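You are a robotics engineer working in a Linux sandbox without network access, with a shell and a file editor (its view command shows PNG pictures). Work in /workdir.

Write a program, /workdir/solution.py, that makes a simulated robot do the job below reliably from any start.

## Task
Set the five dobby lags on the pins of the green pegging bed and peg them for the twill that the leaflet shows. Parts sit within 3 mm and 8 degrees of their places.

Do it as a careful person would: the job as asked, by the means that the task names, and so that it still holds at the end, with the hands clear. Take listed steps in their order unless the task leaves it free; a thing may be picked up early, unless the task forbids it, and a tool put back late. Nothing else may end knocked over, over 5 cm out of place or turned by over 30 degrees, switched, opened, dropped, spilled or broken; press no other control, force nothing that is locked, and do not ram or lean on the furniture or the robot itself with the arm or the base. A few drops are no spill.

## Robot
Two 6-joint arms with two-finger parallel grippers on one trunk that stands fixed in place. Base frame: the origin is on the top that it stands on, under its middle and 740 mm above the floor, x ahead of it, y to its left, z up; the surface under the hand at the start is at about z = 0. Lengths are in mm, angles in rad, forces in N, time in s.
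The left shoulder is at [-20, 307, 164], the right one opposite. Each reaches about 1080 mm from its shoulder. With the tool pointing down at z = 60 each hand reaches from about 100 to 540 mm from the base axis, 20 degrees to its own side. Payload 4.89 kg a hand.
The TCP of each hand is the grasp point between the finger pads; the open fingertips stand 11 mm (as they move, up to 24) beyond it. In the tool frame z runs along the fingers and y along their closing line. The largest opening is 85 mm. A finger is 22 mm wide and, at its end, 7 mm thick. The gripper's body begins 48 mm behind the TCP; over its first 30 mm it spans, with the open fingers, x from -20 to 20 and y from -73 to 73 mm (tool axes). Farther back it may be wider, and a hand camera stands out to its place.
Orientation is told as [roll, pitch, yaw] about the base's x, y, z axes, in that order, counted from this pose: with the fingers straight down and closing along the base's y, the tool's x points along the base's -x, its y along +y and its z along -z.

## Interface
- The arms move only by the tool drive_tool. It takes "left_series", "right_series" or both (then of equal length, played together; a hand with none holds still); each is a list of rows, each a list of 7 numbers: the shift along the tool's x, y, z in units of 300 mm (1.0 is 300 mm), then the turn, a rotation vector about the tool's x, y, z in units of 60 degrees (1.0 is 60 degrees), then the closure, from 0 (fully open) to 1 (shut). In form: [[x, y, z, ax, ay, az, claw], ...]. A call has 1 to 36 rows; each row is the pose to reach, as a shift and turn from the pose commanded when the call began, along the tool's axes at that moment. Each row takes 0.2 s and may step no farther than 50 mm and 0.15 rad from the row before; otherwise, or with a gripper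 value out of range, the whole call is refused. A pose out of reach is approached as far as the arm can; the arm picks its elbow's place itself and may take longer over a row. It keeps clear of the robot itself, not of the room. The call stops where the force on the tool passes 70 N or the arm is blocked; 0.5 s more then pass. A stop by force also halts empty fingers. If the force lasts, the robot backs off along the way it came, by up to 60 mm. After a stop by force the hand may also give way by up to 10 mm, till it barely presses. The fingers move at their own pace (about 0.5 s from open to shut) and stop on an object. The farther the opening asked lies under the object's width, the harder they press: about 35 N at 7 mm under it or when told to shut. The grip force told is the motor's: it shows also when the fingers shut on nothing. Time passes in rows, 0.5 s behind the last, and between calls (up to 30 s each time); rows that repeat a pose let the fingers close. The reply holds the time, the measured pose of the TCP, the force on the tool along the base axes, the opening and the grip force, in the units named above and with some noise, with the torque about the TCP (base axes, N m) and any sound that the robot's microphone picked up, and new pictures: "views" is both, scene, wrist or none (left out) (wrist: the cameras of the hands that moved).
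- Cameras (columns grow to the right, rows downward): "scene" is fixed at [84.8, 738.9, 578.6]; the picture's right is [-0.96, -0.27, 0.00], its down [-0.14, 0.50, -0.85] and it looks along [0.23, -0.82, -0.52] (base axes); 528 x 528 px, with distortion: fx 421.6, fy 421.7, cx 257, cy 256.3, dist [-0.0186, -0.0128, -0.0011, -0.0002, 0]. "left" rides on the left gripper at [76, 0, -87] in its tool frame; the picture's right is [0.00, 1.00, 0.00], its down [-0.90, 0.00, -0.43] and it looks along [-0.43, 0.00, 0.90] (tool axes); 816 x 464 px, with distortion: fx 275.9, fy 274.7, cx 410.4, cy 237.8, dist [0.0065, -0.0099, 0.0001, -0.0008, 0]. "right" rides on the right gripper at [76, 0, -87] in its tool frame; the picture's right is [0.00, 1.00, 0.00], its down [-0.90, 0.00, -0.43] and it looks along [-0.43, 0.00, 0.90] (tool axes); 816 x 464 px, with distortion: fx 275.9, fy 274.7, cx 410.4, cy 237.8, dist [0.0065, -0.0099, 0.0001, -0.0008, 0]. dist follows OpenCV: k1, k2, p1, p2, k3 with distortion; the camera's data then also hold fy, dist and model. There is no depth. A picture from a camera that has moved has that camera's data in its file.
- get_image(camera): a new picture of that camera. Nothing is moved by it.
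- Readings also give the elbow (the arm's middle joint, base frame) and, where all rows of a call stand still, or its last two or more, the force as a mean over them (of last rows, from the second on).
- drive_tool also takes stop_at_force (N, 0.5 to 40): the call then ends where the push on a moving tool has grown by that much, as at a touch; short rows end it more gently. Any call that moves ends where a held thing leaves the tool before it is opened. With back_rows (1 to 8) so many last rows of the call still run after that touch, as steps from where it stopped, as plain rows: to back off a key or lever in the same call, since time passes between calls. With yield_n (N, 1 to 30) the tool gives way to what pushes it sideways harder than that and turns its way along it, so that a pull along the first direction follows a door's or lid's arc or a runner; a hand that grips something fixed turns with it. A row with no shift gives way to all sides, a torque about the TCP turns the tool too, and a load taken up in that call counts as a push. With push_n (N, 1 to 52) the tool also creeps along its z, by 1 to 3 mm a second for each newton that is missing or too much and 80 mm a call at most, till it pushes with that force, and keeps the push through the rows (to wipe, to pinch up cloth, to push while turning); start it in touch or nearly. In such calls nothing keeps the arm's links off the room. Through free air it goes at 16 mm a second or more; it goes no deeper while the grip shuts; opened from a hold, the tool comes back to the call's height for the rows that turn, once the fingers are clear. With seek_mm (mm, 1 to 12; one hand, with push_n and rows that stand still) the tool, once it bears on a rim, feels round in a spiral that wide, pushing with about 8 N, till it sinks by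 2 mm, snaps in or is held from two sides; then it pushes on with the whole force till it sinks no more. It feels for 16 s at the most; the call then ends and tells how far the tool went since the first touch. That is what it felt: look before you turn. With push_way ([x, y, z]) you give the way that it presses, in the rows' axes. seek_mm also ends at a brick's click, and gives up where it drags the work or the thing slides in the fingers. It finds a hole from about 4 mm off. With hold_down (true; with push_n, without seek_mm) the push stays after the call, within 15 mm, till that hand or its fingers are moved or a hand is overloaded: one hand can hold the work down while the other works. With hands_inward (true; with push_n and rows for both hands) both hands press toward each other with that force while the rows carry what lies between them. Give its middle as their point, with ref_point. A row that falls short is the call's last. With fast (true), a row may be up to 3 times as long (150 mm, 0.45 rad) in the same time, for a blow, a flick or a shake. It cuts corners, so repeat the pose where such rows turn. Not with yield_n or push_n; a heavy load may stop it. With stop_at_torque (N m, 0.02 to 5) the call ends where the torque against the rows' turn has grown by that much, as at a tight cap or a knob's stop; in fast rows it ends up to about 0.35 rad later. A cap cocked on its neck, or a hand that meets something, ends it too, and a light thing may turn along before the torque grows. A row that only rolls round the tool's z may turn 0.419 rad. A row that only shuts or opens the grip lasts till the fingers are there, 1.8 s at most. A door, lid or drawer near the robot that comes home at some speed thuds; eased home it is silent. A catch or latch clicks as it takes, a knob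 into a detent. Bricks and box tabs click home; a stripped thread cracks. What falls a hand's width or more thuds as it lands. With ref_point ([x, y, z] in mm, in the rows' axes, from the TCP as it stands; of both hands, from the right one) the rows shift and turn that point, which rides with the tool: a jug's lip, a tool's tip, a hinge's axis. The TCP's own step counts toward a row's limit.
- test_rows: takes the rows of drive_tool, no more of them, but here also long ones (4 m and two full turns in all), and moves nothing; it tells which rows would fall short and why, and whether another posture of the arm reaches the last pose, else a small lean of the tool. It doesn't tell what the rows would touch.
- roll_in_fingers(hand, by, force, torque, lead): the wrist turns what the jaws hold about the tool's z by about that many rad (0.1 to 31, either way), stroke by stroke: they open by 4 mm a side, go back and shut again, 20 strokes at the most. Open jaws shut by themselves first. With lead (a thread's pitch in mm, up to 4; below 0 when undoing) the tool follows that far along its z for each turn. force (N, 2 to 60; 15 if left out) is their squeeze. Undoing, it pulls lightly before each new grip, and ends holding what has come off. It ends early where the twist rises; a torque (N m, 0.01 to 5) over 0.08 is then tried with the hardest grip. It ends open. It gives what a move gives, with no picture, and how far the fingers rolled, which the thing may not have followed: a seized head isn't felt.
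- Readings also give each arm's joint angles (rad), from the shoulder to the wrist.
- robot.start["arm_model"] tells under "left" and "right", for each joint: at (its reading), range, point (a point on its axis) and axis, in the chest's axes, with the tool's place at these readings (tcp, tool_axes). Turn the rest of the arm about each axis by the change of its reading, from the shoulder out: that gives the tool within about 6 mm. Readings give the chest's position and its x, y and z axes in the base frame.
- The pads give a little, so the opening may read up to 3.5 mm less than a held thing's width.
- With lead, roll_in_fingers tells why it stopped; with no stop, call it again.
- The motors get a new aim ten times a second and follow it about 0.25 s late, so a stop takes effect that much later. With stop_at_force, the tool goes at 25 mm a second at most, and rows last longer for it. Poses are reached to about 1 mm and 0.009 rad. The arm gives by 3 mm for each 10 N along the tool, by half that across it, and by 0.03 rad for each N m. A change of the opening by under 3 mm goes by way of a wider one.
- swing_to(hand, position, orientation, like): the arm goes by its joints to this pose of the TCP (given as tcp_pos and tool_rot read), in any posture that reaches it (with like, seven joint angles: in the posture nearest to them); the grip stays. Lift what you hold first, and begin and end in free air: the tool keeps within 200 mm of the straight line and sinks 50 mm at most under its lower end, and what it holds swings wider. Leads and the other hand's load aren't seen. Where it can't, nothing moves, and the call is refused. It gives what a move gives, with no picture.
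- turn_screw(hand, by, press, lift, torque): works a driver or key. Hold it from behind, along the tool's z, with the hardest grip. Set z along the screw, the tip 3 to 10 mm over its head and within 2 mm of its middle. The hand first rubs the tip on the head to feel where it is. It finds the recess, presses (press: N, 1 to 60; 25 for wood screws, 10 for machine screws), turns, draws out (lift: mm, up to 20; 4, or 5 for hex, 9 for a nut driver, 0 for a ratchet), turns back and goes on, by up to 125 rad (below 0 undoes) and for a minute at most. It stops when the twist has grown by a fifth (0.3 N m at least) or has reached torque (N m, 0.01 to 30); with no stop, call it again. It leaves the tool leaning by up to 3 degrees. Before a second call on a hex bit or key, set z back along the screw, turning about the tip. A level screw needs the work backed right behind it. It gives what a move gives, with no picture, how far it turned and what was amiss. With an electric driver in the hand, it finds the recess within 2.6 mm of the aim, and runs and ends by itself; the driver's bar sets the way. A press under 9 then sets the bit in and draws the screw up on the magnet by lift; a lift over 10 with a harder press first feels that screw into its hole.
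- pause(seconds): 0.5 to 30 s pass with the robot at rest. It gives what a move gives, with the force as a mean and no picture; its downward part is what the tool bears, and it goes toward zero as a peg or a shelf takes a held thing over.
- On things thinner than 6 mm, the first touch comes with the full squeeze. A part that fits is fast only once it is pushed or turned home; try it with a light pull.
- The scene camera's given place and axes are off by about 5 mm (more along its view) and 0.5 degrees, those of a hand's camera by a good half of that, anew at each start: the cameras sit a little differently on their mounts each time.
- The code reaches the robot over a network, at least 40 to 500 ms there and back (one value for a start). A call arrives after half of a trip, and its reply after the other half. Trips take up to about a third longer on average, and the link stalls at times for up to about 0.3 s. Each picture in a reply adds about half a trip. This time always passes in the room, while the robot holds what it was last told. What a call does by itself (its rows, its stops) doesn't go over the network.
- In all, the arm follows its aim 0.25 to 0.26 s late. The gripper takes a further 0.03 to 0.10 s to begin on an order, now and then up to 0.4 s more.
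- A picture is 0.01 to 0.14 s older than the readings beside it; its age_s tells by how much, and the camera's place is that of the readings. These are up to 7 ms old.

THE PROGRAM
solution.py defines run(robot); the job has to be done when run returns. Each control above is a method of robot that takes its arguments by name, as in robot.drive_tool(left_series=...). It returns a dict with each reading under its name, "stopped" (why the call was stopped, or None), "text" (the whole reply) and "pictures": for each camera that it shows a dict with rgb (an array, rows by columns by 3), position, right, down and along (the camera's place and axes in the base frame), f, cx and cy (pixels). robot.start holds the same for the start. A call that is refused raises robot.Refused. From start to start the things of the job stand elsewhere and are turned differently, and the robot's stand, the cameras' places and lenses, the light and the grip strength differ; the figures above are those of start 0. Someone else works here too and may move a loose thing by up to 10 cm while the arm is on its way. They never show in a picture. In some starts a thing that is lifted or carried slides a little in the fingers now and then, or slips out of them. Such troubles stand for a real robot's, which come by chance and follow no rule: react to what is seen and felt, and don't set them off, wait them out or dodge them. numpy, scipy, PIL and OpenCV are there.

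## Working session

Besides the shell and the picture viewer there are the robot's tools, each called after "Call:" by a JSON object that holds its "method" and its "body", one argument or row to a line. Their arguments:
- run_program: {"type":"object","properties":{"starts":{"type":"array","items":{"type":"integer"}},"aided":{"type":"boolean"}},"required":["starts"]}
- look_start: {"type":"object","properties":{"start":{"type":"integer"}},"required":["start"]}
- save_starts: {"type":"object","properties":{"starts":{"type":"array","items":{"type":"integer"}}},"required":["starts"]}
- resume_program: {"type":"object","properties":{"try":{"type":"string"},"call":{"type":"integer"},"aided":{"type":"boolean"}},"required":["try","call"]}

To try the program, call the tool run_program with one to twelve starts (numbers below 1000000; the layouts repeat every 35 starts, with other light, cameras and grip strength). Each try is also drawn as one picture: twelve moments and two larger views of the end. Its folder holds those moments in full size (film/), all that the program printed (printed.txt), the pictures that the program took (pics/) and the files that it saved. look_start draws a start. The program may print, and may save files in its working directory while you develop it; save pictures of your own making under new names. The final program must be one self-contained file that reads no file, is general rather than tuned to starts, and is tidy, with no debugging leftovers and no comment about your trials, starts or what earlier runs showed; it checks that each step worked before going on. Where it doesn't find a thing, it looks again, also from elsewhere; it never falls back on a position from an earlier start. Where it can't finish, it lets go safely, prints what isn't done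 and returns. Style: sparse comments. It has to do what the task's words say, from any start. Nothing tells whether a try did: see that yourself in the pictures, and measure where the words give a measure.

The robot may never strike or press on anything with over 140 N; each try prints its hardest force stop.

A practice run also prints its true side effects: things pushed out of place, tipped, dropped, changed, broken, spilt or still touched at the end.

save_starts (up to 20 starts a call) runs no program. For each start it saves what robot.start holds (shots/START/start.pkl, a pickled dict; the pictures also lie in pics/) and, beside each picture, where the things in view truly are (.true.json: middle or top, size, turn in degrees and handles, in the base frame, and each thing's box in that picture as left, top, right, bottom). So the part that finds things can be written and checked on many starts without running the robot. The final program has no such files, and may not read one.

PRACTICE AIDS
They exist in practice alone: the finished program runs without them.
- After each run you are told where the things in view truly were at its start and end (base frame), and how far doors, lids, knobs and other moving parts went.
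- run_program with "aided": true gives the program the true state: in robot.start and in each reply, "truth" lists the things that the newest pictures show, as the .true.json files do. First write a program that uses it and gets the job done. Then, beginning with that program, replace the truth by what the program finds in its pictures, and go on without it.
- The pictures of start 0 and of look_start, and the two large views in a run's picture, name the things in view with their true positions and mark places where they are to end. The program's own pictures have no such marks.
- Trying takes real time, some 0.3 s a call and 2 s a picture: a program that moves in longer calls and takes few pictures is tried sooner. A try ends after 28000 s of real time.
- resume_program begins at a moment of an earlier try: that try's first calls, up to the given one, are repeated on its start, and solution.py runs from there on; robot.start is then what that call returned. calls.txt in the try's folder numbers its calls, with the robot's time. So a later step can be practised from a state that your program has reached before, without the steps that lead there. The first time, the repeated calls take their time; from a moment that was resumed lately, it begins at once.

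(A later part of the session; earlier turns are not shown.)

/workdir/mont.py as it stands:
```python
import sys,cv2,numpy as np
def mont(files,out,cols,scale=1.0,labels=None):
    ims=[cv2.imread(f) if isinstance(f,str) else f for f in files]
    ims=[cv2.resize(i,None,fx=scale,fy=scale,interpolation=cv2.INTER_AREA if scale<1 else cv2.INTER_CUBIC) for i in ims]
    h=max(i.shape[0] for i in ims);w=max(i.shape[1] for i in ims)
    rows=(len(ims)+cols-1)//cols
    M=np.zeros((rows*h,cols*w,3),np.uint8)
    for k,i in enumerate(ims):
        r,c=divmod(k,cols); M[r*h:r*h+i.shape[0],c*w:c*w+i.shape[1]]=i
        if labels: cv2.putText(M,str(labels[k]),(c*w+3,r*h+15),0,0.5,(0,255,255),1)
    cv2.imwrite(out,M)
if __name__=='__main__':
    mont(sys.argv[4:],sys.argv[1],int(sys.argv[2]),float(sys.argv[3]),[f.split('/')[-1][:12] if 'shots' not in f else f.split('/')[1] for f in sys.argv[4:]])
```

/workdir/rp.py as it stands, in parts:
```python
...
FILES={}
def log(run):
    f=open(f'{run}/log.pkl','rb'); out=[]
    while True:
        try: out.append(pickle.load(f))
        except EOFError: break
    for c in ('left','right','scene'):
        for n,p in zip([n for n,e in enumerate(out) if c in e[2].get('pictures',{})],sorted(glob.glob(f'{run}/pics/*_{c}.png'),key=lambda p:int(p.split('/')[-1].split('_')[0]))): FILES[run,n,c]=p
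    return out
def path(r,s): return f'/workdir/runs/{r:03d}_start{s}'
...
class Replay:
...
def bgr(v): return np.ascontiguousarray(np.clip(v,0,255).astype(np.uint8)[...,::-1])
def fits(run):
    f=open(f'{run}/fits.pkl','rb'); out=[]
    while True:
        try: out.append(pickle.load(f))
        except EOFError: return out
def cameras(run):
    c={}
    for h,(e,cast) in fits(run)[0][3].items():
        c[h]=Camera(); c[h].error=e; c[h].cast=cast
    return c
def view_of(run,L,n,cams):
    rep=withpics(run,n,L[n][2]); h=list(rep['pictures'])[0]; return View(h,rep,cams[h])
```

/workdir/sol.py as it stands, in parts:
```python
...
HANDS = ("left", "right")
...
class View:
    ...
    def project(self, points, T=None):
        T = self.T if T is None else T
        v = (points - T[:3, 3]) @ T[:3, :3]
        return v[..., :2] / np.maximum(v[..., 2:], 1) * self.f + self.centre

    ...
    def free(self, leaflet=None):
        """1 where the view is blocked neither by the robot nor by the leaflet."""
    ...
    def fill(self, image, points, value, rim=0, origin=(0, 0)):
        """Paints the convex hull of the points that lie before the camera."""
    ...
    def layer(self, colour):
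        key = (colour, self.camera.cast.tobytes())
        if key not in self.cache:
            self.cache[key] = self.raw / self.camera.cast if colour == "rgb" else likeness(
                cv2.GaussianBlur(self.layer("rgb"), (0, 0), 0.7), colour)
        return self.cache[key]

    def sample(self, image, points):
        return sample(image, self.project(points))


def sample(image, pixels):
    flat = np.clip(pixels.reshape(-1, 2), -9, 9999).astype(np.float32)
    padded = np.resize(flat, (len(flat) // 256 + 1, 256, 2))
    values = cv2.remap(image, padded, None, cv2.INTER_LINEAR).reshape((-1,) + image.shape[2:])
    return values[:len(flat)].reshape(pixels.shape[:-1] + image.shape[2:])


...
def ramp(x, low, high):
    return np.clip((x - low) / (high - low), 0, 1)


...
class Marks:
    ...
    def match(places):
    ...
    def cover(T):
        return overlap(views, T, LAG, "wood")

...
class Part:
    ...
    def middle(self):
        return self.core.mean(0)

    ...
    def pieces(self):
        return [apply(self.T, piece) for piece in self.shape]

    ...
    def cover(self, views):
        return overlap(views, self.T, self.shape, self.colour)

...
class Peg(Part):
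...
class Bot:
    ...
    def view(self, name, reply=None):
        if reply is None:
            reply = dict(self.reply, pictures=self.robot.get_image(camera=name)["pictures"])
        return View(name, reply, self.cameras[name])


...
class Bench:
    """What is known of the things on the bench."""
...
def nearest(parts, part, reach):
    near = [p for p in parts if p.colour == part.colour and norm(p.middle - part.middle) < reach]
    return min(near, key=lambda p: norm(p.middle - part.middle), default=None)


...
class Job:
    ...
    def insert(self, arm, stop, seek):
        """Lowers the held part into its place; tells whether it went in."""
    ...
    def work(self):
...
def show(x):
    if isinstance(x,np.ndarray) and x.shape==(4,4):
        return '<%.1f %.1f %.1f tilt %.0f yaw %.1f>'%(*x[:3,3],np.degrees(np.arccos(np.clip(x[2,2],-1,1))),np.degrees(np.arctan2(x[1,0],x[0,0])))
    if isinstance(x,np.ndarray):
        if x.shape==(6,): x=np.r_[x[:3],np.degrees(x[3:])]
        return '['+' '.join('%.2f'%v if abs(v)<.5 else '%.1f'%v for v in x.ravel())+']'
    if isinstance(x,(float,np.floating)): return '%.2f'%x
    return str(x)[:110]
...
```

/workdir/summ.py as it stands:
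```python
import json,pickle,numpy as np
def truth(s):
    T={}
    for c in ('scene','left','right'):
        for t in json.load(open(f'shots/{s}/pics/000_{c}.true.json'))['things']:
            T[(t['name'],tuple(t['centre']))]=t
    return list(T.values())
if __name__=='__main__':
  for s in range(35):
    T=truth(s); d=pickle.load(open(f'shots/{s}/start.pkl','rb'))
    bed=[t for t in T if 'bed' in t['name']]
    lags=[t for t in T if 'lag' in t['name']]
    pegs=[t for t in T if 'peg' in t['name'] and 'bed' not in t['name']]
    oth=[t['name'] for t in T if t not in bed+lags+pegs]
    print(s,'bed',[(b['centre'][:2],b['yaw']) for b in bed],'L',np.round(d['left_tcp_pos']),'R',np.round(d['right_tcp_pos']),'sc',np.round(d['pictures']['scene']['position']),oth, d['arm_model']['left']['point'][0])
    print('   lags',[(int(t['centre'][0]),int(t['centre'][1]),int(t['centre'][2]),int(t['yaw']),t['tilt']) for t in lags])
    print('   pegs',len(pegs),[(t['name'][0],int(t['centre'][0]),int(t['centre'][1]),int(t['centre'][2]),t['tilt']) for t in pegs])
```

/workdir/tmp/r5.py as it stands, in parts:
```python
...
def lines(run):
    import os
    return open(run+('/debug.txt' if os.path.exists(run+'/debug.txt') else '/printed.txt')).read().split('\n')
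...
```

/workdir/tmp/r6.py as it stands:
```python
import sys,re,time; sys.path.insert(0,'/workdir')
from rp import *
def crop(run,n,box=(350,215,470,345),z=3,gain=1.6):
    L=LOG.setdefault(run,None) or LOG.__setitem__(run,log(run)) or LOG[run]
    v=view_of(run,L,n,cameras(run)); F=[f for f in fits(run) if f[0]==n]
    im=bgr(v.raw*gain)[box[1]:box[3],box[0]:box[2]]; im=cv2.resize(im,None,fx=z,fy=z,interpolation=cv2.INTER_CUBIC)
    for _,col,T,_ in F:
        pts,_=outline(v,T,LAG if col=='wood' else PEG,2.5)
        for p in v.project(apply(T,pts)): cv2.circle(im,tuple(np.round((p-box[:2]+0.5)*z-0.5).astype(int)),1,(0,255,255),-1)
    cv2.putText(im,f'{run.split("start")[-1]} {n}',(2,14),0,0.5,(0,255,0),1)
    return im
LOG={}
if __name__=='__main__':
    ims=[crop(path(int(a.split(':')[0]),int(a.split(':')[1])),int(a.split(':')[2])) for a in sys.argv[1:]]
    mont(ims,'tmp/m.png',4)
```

View /workdir/tmp/m.png

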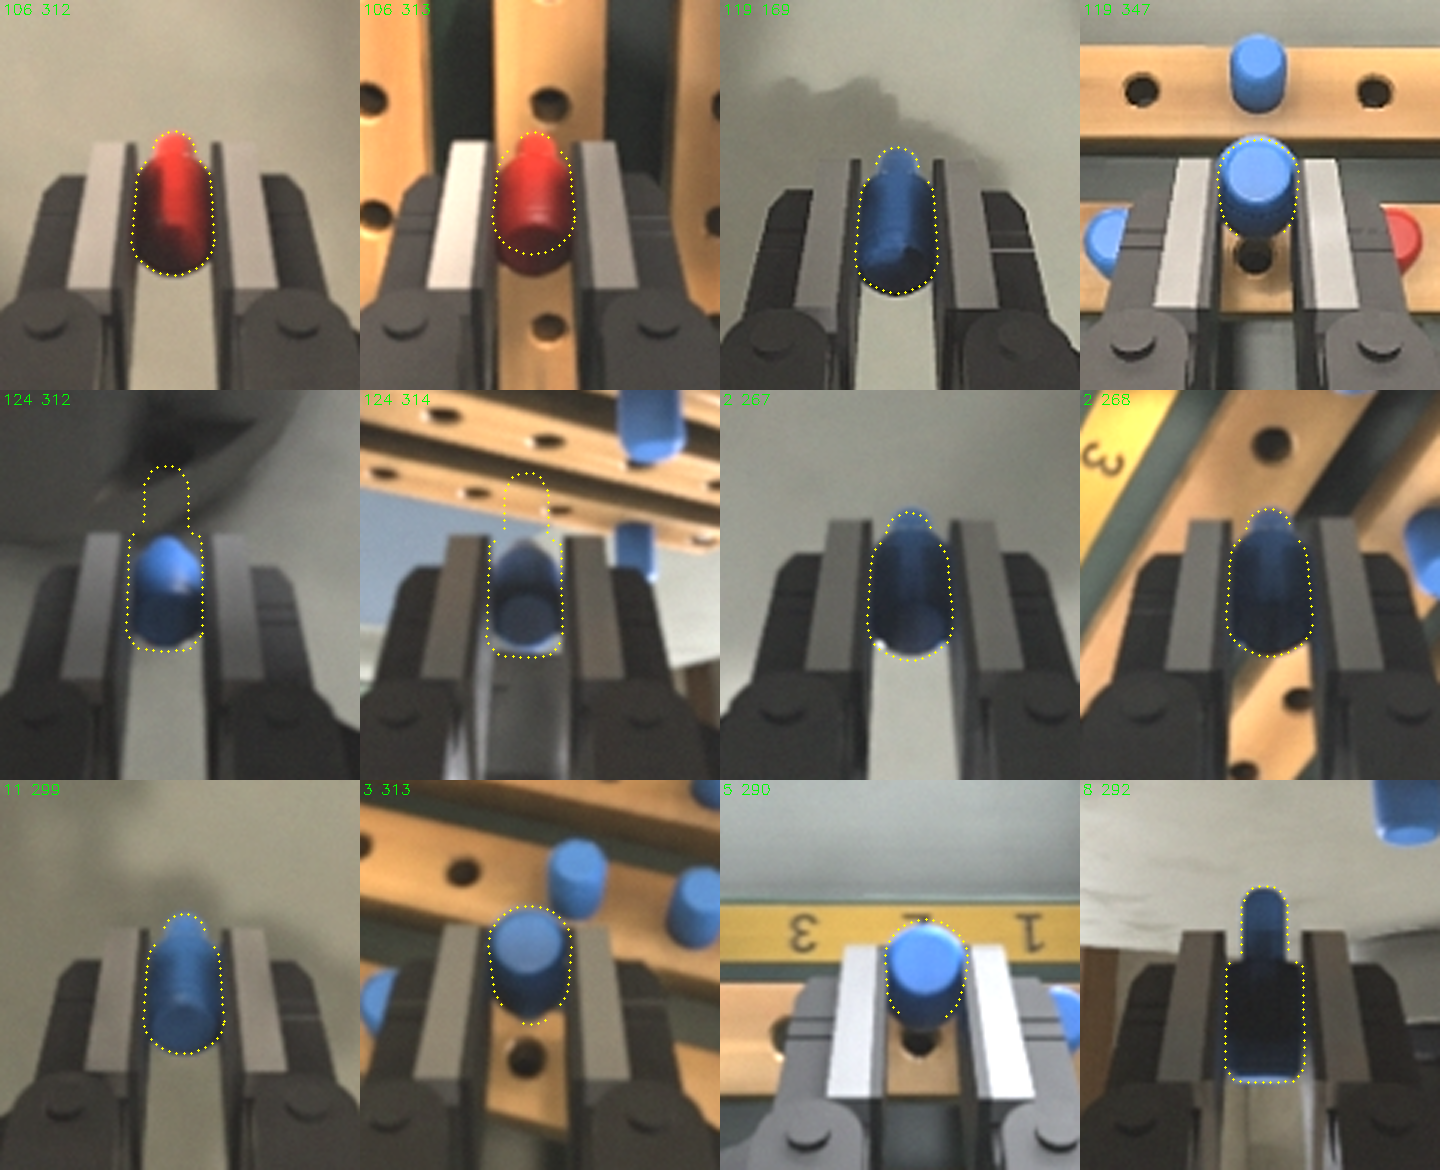

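```bash
cd /workdir && sed -n '/^6[0-9] /,/^94 /p' runs/013_start117/debug.txt | cut -c1-140 | tail -19; python3 - <<'EOF'
import sys,json; sys.path.insert(0,'/workdir')
from rp import *
from summ import truth
print(sorted({t['tilt'] for s in range(35) for t in truth(s) if 'lag' in t['name']}))
run=path(13,117); L=log(run)
ns=[n for n in range(66,96) if L[n][2].get('pictures')]; print(ns)
for n in ns: print(n,[(t['centre'],t['tilt'],t['yaw']) for t in L[n][2].get('truth',[]) if 'lag' in t['name'] and t['tilt']>20])
f=lambda n:[FILES[run,n,c] for c in HANDS if (run,n,c) in FILES][0]
mont([f(ns[k]) for k in (-7,-6,-2,-1)],'tmp/m.png',2,0.9)
EOF
```

```text
60   in lag 3 0.20 [-0.20 0.13 -0.01] [-0.8 1.2 3.2] None
63   check lag 3 0.92 0.92 [0.21 -0.13 0.23 -0.00 -0.01] TRUE [0.43 0.20 0.00] tilt 0
65 inspect wood <343.9 375.9 24.6 tilt 0 yaw 77.0> 0.91
65 take left 0.17 42 24 <343.9 376.0 38.4 tilt 180 yaw 77.0> lag 1
66   hover 0.93 [-0.14 -0.39 -0.03]
67   down 1.12 [0.00 -0.7 0.00] [0.40 0.9 -1.1 -0.00 -0.05 -0.17]
68   shut 24.00 [-0.6 0.40 0.9]
69 TROUBLE it slipped from the fingers stopped in row 7 (left hand): the held thing left the tool; the commanded pose is now the measured on
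78 inspect wood <393.0 361.1 24.9 tilt 0 yaw 70.1> 0.90
78 take left 0.10 42 24 <393.0 361.0 38.7 tilt 180 yaw 70.1> lag 1
79   hover 0.91 [-0.30 -0.03 -0.03]
83   down 0.52 [0.8 0.5 0.6] [0.33 0.17 -0.5 -0.11 0.20 0.01]
84   shut 23.80 [-0.30 -0.10 -0.20]
85   load 23.80 0.88 0.88 [-0.5 -0.6 0.00] TRUE [0.7 0.6 0.6] tilt 180
86   load 23.80 0.78 0.79 [-0.15 -0.5 0.00] TRUE [0.37 -0.22 -0.18] tilt 180
86   bed 0.94 [0.33 0.05 0.00 0.00 0.00 -0.10]
90   near [0.33 -0.27 0.32 0.11 -0.03 0.17]
91   in lag 1 0.50 [-0.6 -0.30 -0.22] [-1.5 3.8 5.6] None
94   check lag 1 0.91 0.92 [-0.23 -0.26 0.41 0.00 0.00] TRUE [0.32 -0.10 0.00] tilt 180
[0, 2, 3, 4, 5, 6, 9, 11, 27, 30]
[66, 69, 72, 75, 76, 77, 78, 79, 85, 86, 94]
66 []
69 [([393.0, 361.0, 17.0], 180, -110.0)]
72 [([393.0, 361.0, 17.0], 180, -110.0)]
75 [([393.0, 361.0, 17.0], 180, -110.0)]
76 [([393.0, 361.0, 17.0], 180, -110.0)]
77 [([393.0, 361.0, 17.0], 180, -110.0)]
78 [([393.0, 361.0, 17.0], 180, -110.0)]
79 [([393.0, 361.0, 17.0], 180, -110.0)]
85 [([392.0, 361.0, 76.0], 180, -110.0)]
86 [([385.0, -80.0, 76.0], 180, -175.0)]
94 [([384.0, -80.0, 24.0], 180, -175.0)]
```

View /workdir/tmp/m.png

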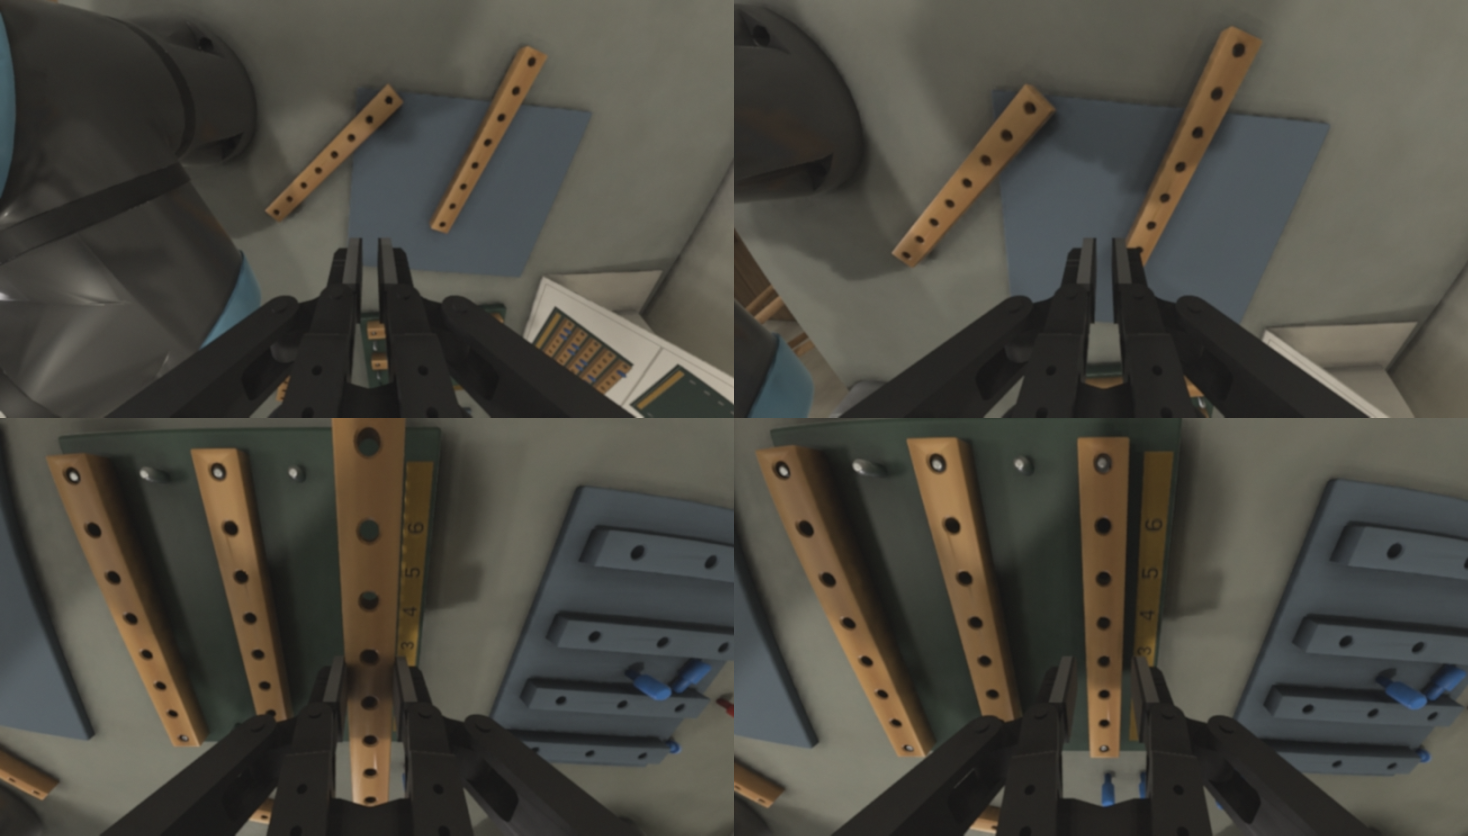

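```bash
cd /workdir && cat > tmp/r7.py <<'EOF'
import sys,re,time; sys.path.insert(0,'/workdir')
from rp import *
run=path(13,int(sys.argv[1]))
r=Replay(run); job=Job(r)
sol.debug=lambda *a:None
orig=Bench.notice; ims=[]
def notice(s,views,area,kinds=(Lag,Peg)):
    before=list(s.loose); orig(s,views,area,kinds)
    new=[p for p in s.loose if not nearest(before,p,10)]
    if len(views)>2: print('survey',[(p.colour[0],*p.middle.round().astype(int).tolist()) for p in new if isinstance(p,Peg)]); return
    for p in new:
        print(r.n,'NEW',p.colour,show(p.T),'%.2f'%p.cover(views),[round(float(v.sample(v.free(area.leaflet),p.middle)),2) for v in views],flush=True)
        for v in views:
            im=bgr(v.raw*1.3); cv2.circle(im,tuple(v.project(p.middle).astype(int).tolist()),14,(0,255,255),1); ims.append(im)
Bench.notice=notice
try: job.work()
except (End,Trouble) as e: print(e)
mont(ims[-12:],'tmp/m.png',4,0.45)
EOF
python3 tmp/r7.py 107
```

```text
survey [('b', 435, -357, 25), ('b', 192, -422, 6), ('b', 242, -306, 16), ('b', 504, -327, 15), ('b', 159, -329, 15), ('b', 192, -489, 15), ('b', 168, -274, 16), ('b', 563, -377, 15), ('b', 389, -526, 15), ('b', 516, -77, 15), ('r', 201, -309, 16), ('r', 222, -528, 14)]
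105 NEW wood <573.9 233.8 14.9 tilt 0 yaw 54.6> 0.93 [1.0, 1.0]
278 NEW blue <168.6 -274.3 11.8 tilt 0 yaw 0.0> 0.76 [1.0, 1.0]
301 NEW blue <444.1 24.5 18.3 tilt 90 yaw 0.0> 0.50 [0.0, 1.0]
301 NEW blue <413.6 22.4 17.2 tilt 80 yaw -131.6> 0.56 [0.0, 1.0]
318 NEW blue <353.8 -100.9 19.8 tilt 93 yaw 139.1> 0.61 [0.22, 1.0]
327 NEW blue <562.6 -376.2 15.5 tilt 0 yaw 0.0> 0.87 [1.0, 1.0]
327 NEW blue <417.0 16.6 24.5 tilt 0 yaw 0.0> 0.62 [0.0, 0.0]
```

View /workdir/tmp/m.png

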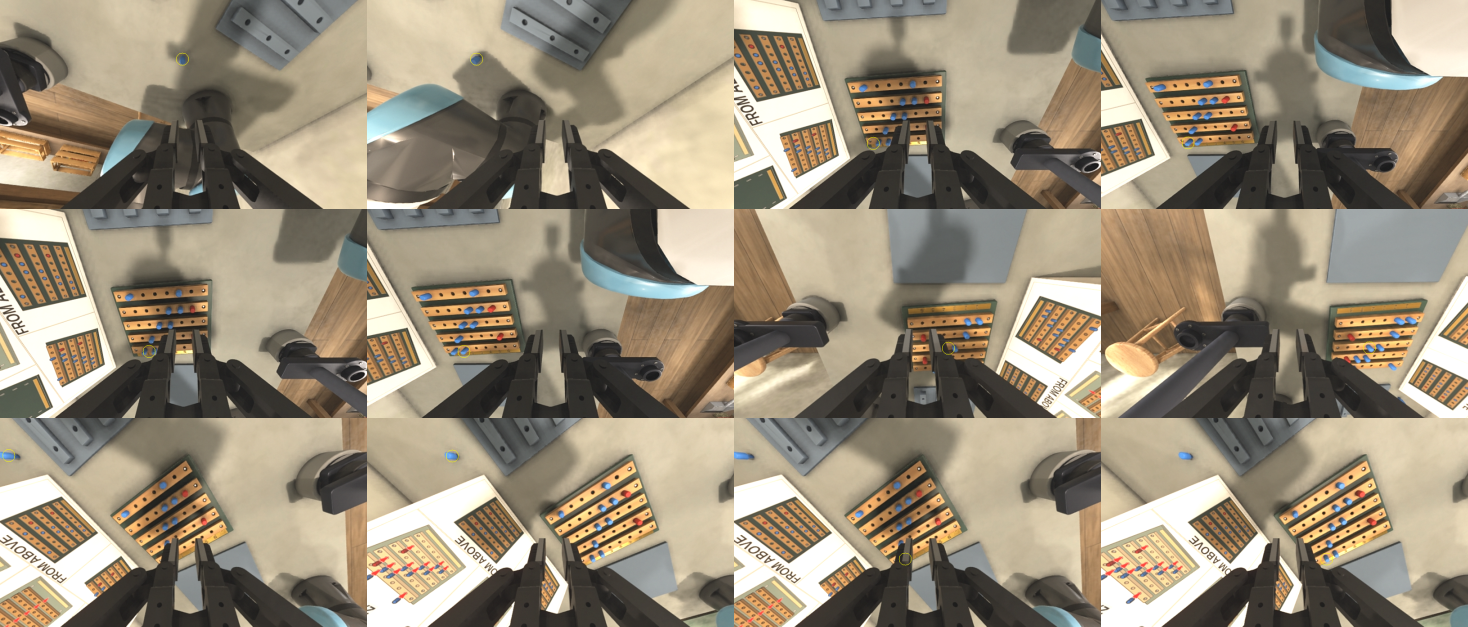

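```bash
cd /workdir && cat > tmp/r8.py <<'EOF'
import sys,re,time; sys.path.insert(0,'/workdir'); sys.path.insert(0,'/workdir/tmp')
from rp import *
from r5 import lines
def measures(view,peg,others):
    shape=np.zeros(view.size[::-1],np.uint8)
    for piece in peg.pieces: view.fill(shape,piece,1)
    away=cv2.distanceTransform(1-shape,cv2.DIST_L2,3)-cv2.distanceTransform(shape,cv2.DIST_L2,3)
    free=view.free(); known=np.ones_like(shape)
    for p in others: view.fill(known,p,0,rim=3)
    like=view.layer(peg.colour); rgb=view.layer('rgb'); 
    lit=ramp(rgb[...,1],35,55)
    inner=free*(away<-2); outer=free*known*(away>4)*(away<20)
    area=(free*shape).sum()+1
    return (inner*lit*(like<0.1)).sum()/area,(outer*(like>0.7)).sum()/area
out=[]
for run in sys.argv[1:]:
    L=log(run); cams=cameras(run); F={}
    for n,c,T,_ in fits(run): F[n]=(c,T)
    seated=[]
    for l in lines(run):
        m=re.match(r'(\d+)\s+(load|check)',l)
        if not m or F[int(m[1])][0]=='wood': continue
        n=int(m[1]); peg=Peg(*F[n])
        if m[2]=='check': seated.append(peg); continue
        v=view_of(run,L,n,cams); a,b=measures(v,peg,[p.pieces[0] for p in seated if p.colour==peg.colour])
        out.append((a,b,run[-13:],l[:90]))
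print(len(out))
for o in sorted(out,key=lambda o:-o[0])[:9]: print('%.2f %.2f'%o[:2],*o[2:])
print()
for o in sorted(out,key=lambda o:-o[1])[:9]: print('%.2f %.2f'%o[:2],*o[2:])
EOF
python3 tmp/r8.py runs/012_start* runs/013_start*
```

```text
445
0.38 0.00 /013_start124 314   load 12.50 0.03 0.03 [-0.00 0.00 0.00] TRUE [9.6 -0.20 1.3] tilt 51
0.28 0.00 /013_start112 138   load 12.90 0.28 0.28 [0.7 0.18 0.03] TRUE [-0.8 0.7 -0.38] tilt 0
0.28 0.00 /013_start112 165   load 13.00 0.29 0.29 [-0.32 -0.40 -0.00] TRUE [-0.9 0.22 -0.5] tilt 0
0.27 0.00 /013_start114 202   load 12.50 0.36 0.38 [0.47 0.38 -0.00] TRUE [0.34 -0.49 -0.16] tilt 1
0.27 0.00 /013_start112 196   load 12.80 0.22 0.22 [0.41 0.23 -0.01] TRUE [-0.28 -0.14 -0.12] tilt 0
0.26 0.00 /013_start112 151   load 13.00 0.23 0.23 [0.6 0.24 0.01] 
0.26 0.00 /013_start112 292   load 12.60 0.27 0.26 [0.8 0.33 0.02] 
0.26 0.00 /013_start112 208   load 12.70 0.34 0.33 [0.17 -0.11 0.03] TRUE [-0.47 0.5 -0.02] tilt 0
0.25 0.00 /013_start112 209   load 12.70 0.22 0.22 [0.8 0.32 0.02] TRUE [0.29 0.15 -0.6] tilt 0

0.00 0.39 ns/012_start5 302   load 12.50 0.19 0.19 [0.00 0.00 0.00] TRUE [0.45 -0.11 -0.7] tilt 91
0.00 0.15 ns/012_start5 123   load 12.60 0.53 0.52 [0.07 0.11 0.01] TRUE [-0.15 -0.16 0.15] tilt 0
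0.00 0.04 /013_start119 152   load 12.80 0.77 0.77 [0.6 0.07 -0.01] TRUE [-0.09 -0.30 0.26] tilt 1
0.00 0.04 s/012_start11 239   load 13.00 0.48 0.47 [-0.04 0.03 0.03] TRUE [25.7 21.1 -61.4] tilt 0
0.00 0.03 /013_start106 136   load 12.60 0.26 0.27 [-0.18 -0.20 0.00] TRUE [0.37 0.30 -0.9] tilt 0
0.00 0.02 ns/012_start1 319   load 12.70 0.73 0.75 [-0.14 -0.20 -0.03] TRUE [-0.22 -0.01 1.2] tilt 1
0.00 0.01 /013_start118 121   load 12.80 0.84 0.83 [0.28 0.06 0.00] TRUE [0.5 0.23 -0.08] tilt 0
0.00 0.01 ns/012_start1 150   load 12.80 0.32 0.32 [-0.04 0.12 -0.00] TRUE [0.43 -0.6 0.5] tilt 0
0.01 0.01 /013_start109 245   load 12.80 0.36 0.37 [0.31 -0.33 -0.01] TRUE [0.42 -0.21 0.48] tilt 0
```

```bash
cd /workdir && python3 tmp/r6.py 13:112:138 13:112:165 13:112:209 13:114:202 13:112:217 13:112:265 13:114:289 13:124:320
```

```text
(no output)
```

View /workdir/tmp/m.png

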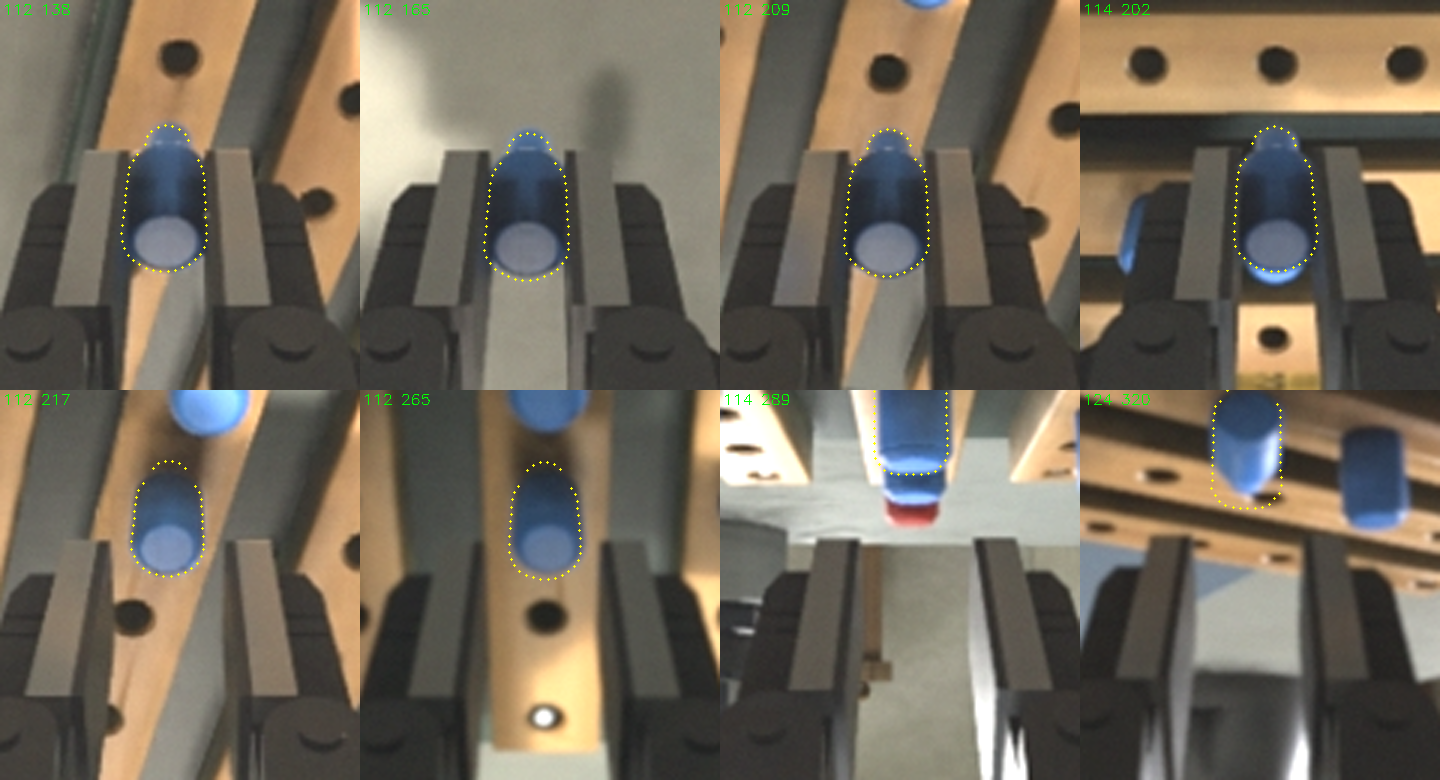

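```bash
cd /workdir && sed -i 's/    like=view.layer(peg.colour)/    view.fill(known,apply(peg.T,turned((5,HEAD))),0,rim=1)\n    like=view.layer(peg.colour)/; s/inner=free\*(away<-2)/inner=free*known*(away<-2)/' tmp/r8.py && python3 tmp/r8.py runs/012_start* runs/013_start* | cut -c1-110 | head -10; grep -B4 -A12 "^331 TR" runs/013_start119/debug.txt | cut -c1-140 | head -12;  grep -B2 -A8 "^111 TR" runs/013_start112/debug.txt | cut -c1-140 | head -5
```

```text
445
0.37 0.00 /013_start124 314   load 12.50 0.03 0.03 [-0.00 0.00 0.00] TRUE [9.6 -0.20 1.3] tilt 51
0.13 0.00 ns/012_start1 372   load 12.30 0.15 0.18 [0.6 -1.8 -0.03] TRUE [1.0 0.09 -1.8] tilt 1
0.12 0.00 ns/012_start1 369   load 12.30 0.16 0.18 [0.6 -1.8 -0.03] TRUE [0.7 -0.49 -1.2] tilt 1
0.08 0.00 ns/012_start1 366   load 12.30 0.18 0.19 [0.7 -1.2 -0.03] TRUE [-1.0 0.12 -0.8] tilt 0
0.07 0.00 /013_start117 297   load 12.90 0.31 0.34 [1.0 -1.5 0.07] TRUE [-0.5 -0.33 -0.5] tilt 1
0.07 0.00 ns/012_start1 363   load 12.30 0.18 0.19 [0.5 -1.0 -0.02] TRUE [-0.6 -0.5 0.20] tilt 0
0.05 0.00 ns/012_start5 204   load 12.40 0.04 0.04 [0.00 0.00 -0.00] TRUE [0.8 0.13 0.44] tilt 0
0.05 0.00 ns/012_start1 360   load 12.30 0.20 0.20 [0.7 -0.8 -0.03] TRUE [-0.8 -0.6 -0.8] tilt 0
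0.05 0.00 ns/012_start5 288   load 12.40 0.70 0.68 [0.7 0.33 -0.03] TRUE [0.7 0.5 -0.7] tilt 90
324 take right 2.54 30.50 12.50 <488.3 -35.9 25.0 tilt 140 yaw -90.1> the blue peg in hole 5 of lag 4
325   hover 0.87 [0.07 -0.01 0.36]
329   down 0.30 [-0.40 -0.40 1.7] [1.2 -0.9 0.6 0.13 -0.11 0.32]
330   shut 13.00 [1.1 -0.20 2.4]
331 TROUBLE it slipped from the fingers None
340 inspect blue <488.4 5.8 6.8 tilt 90 yaw 0.0> 0.83
340 take right 2.46 30.50 12.50 <488.2 -12.6 25.4 tilt 140 yaw -90.6> the blue peg in hole 5 of lag 4
341   hover 0.72 [0.12 0.31 1.0]
343   down 0.35 [-0.8 0.10 0.30] [0.25 -0.07 -0.7 -0.08 0.11 -0.23]
344   shut 12.70 [0.00 -0.40 0.9]
345   load 12.40 0.66 0.68 [-0.9 0.16 -0.00] TRUE [-0.6 -0.5 0.09] tilt 90
347   load 12.40 0.79 0.89 [-2.7 0.18 0.15] TRUE [-0.30 -0.32 -1.1] tilt 0
108   check lag 4 0.89 0.89 [-0.05 -0.11 -0.24 0.00 -0.01] TRUE [0.6 -0.12 0.00] tilt 0
111 inspect wood <647.1 507.3 16.5 tilt 0 yaw 85.5> 0.92
111 TROUBLE there is no room to take it None
117 inspect wood <647.0 507.4 15.9 tilt 0 yaw 85.5> 0.93
117 take left 0.14 42 24 <647.0 507.4 29.7 tilt 180 yaw -94.5> lag 2
```

```bash
cd /workdir && python3 - <<'EOF'
import sys,json,re; sys.path.insert(0,'/workdir'); sys.path.insert(0,'/workdir/tmp')
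from rp import *
from r5 import lines
run=path(13,119); L=log(run)
for n in range(325,334):
    r=L[n][2]; h='right'
    print(n,r['time'],r[h+'_tcp_pos'],r[h+'_opening'],r[h+'_gripper_force'],r[h+'_contact_force'],r['stopped'],[(t['centre'],t['tilt']) for t in r.get('truth',[]) if 'blue' in t['name'] and t['centre'][0]>450],{k:v for k,v in r.items() if 'sound' in k or 'heard' in k})
cnt=0
for run in sorted(glob.glob('runs/01[23]_*')):
    Ls=lines(run); out=[]
    for k,l in enumerate(Ls):
        m=re.match(r'(\d+) take \w+ (\S+) \S+ 12.50 <\S+ \S+ (\S+) tilt (\d+)',l)
        if m and int(m[4])<160:
            sh=[x for x in Ls[k:k+5] if 'shut' in x]; dn=[x for x in Ls[k:k+5] if 'down' in x]; cnt+=1
            if sh: out.append('%s:z%s/%d° %s f%s'%(m[1],m[3],180-int(m[4]),sh[0].split()[2][:4],sh[0].split()[-1][:-1]))
    print(run[-9:],out)
print(cnt)
EOF
```

```text
325 682.7 [490.1, -32.4, 85.5] 30.3 0.2 [-0.7, 0.2, -0.4] None [([489.0, -51.0, 6.0], 90)] {}
326 683.7 [487.5, -35.4, 84.7] 30.3 0.2 [0.2, 0.7, -0.4] None [([489.0, -51.0, 6.0], 90)] {}
327 684.4 [487.6, -35.4, 84.7] 30.3 0.0 [-0.4, 0.1, -0.4] None [([489.0, -51.0, 6.0], 90)] {}
328 685.2 [489.1, -36.5, 84.6] 30.3 0.1 [0.8, -0.2, 0.1] None [([489.0, -51.0, 6.0], 90)] {}
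329 688.7 [489.2, -37.2, 25.3] 30.3 0.0 [-0.4, -0.4, 1.7] None [([489.0, -51.0, 6.0], 90)] {}
330 689.7 [489.4, -36.9, 25.8] 13.0 42.3 [1.1, -0.2, 2.4] None [([489.0, -51.0, 7.0], 90)] {}
331 691.6 [488.3, -35.1, 86.2] 0.0 31.8 [-0.1, 0.0, 0.2] None [([489.0, 4.0, 7.0], 90)] {}
332 692.5 [488.3, -35.1, 86.1] 0.0 31.3 [-0.2, 0.3, 0.1] stopped in row 1 (right hand): the held thing left the tool; the commanded pose is now the measured one [([489.0, 4.0, 7.0], 90)] {}
333 693.2 [488.3, -35.1, 86.1] 0.0 31.9 [0.3, 0.5, 0.4] None [([489.0, 4.0, 7.0], 90)] {}
12_start1 ['224:z40.7/34° 13.0 f0.30', '354:z34.4/34° 12.3 f0.7', '384:z32.6/45° 12.5 f1.3']
2_start11 []
12_start2 ['186:z41.7/34° 12.8 f-0.7', '198:z41.5/34° 12.4 f0.5', '290:z24.5/45° 12.5 f0.8']
12_start3 ['304:z35.6/34° 13.0 f1.2']
12_start5 ['284:z24.6/40° 12.4 f1.7', '312:z25.4/34° 12.3 f-0.30']
12_start8 ['285:z33.9/45° 12.8 f-0.20', '300:z23.7/45° 12.4 f2.1']
_start104 []
_start106 ['198:z41.4/34° 12.8 f-0.30', '334:z34.9/34° 12.7 f2.3']
_start107 ['183:z41.4/34° 12.7 f0.6', '200:z41.4/34° 12.5 f0.30', '262:z24.2/45° 12.4 f2.8']
_start109 []
_start112 []
_start114 ['255:z35.0/34° 12.3 f1.1', '271:z25.2/40° 12.2 f2.8']
_start115 ['257:z40.9/34° 12.9 f0.00']
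_start117 ['290:z33.9/40° 12.9 f1.1', '323:z34.3/40° 12.7 f0.20']
_start118 []
_start119 ['307:z22.8/50° 12.2 f0.10', '324:z25.0/40° 13.0 f2.4', '340:z25.4/40° 12.7 f0.9']
_start121 ['187:z40.8/34° 12.5 f0.10']
_start124 ['208:z41.1/34° 12.8 f-0.30', '271:z33.3/40° 12.1 f1.4', '305:z23.2/50° 12.7 f3.0', '322:z33.3/45° 12.3 f2.7']
29
```

```bash
cd /workdir && cat > tmp/r9.py <<'EOF'
import sys,re,time; sys.path.insert(0,'/workdir')
from rp import *
run=path(13,112)
r=Replay(run,112); job=Job(r)
sol.debug=lambda *a:None
orig=sol.choose_grasp
def cg(bench,part,arms):
    g=orig(bench,part,arms)
    if g is None: print(r.n,[(show(p.T),p.tries) for p in bench.loose if isinstance(p,Lag)],[p.filled for p in bench.places[:5]]); print(part.T.round(3))
    return g
sol.choose_grasp=cg
try: job.work()
except (End,Trouble) as e: print(e)
EOF
python3 tmp/r9.py
```

```text
111 [('<647.2 507.5 16.3 tilt 0 yaw 85.8>', 0), ('<647.1 507.3 16.5 tilt 0 yaw 85.5>', 1)] [True, False, True, True, True]
[[ 7.80000e-02 -9.97000e-01 -1.00000e-03  6.47083e+02]
 [ 9.97000e-01  7.80000e-02 -7.00000e-03  5.07293e+02]
 [ 7.00000e-03  0.00000e+00  1.00000e+00  1.64560e+01]
 [ 0.00000e+00  0.00000e+00  0.00000e+00  1.00000e+00]]
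end at 112
```

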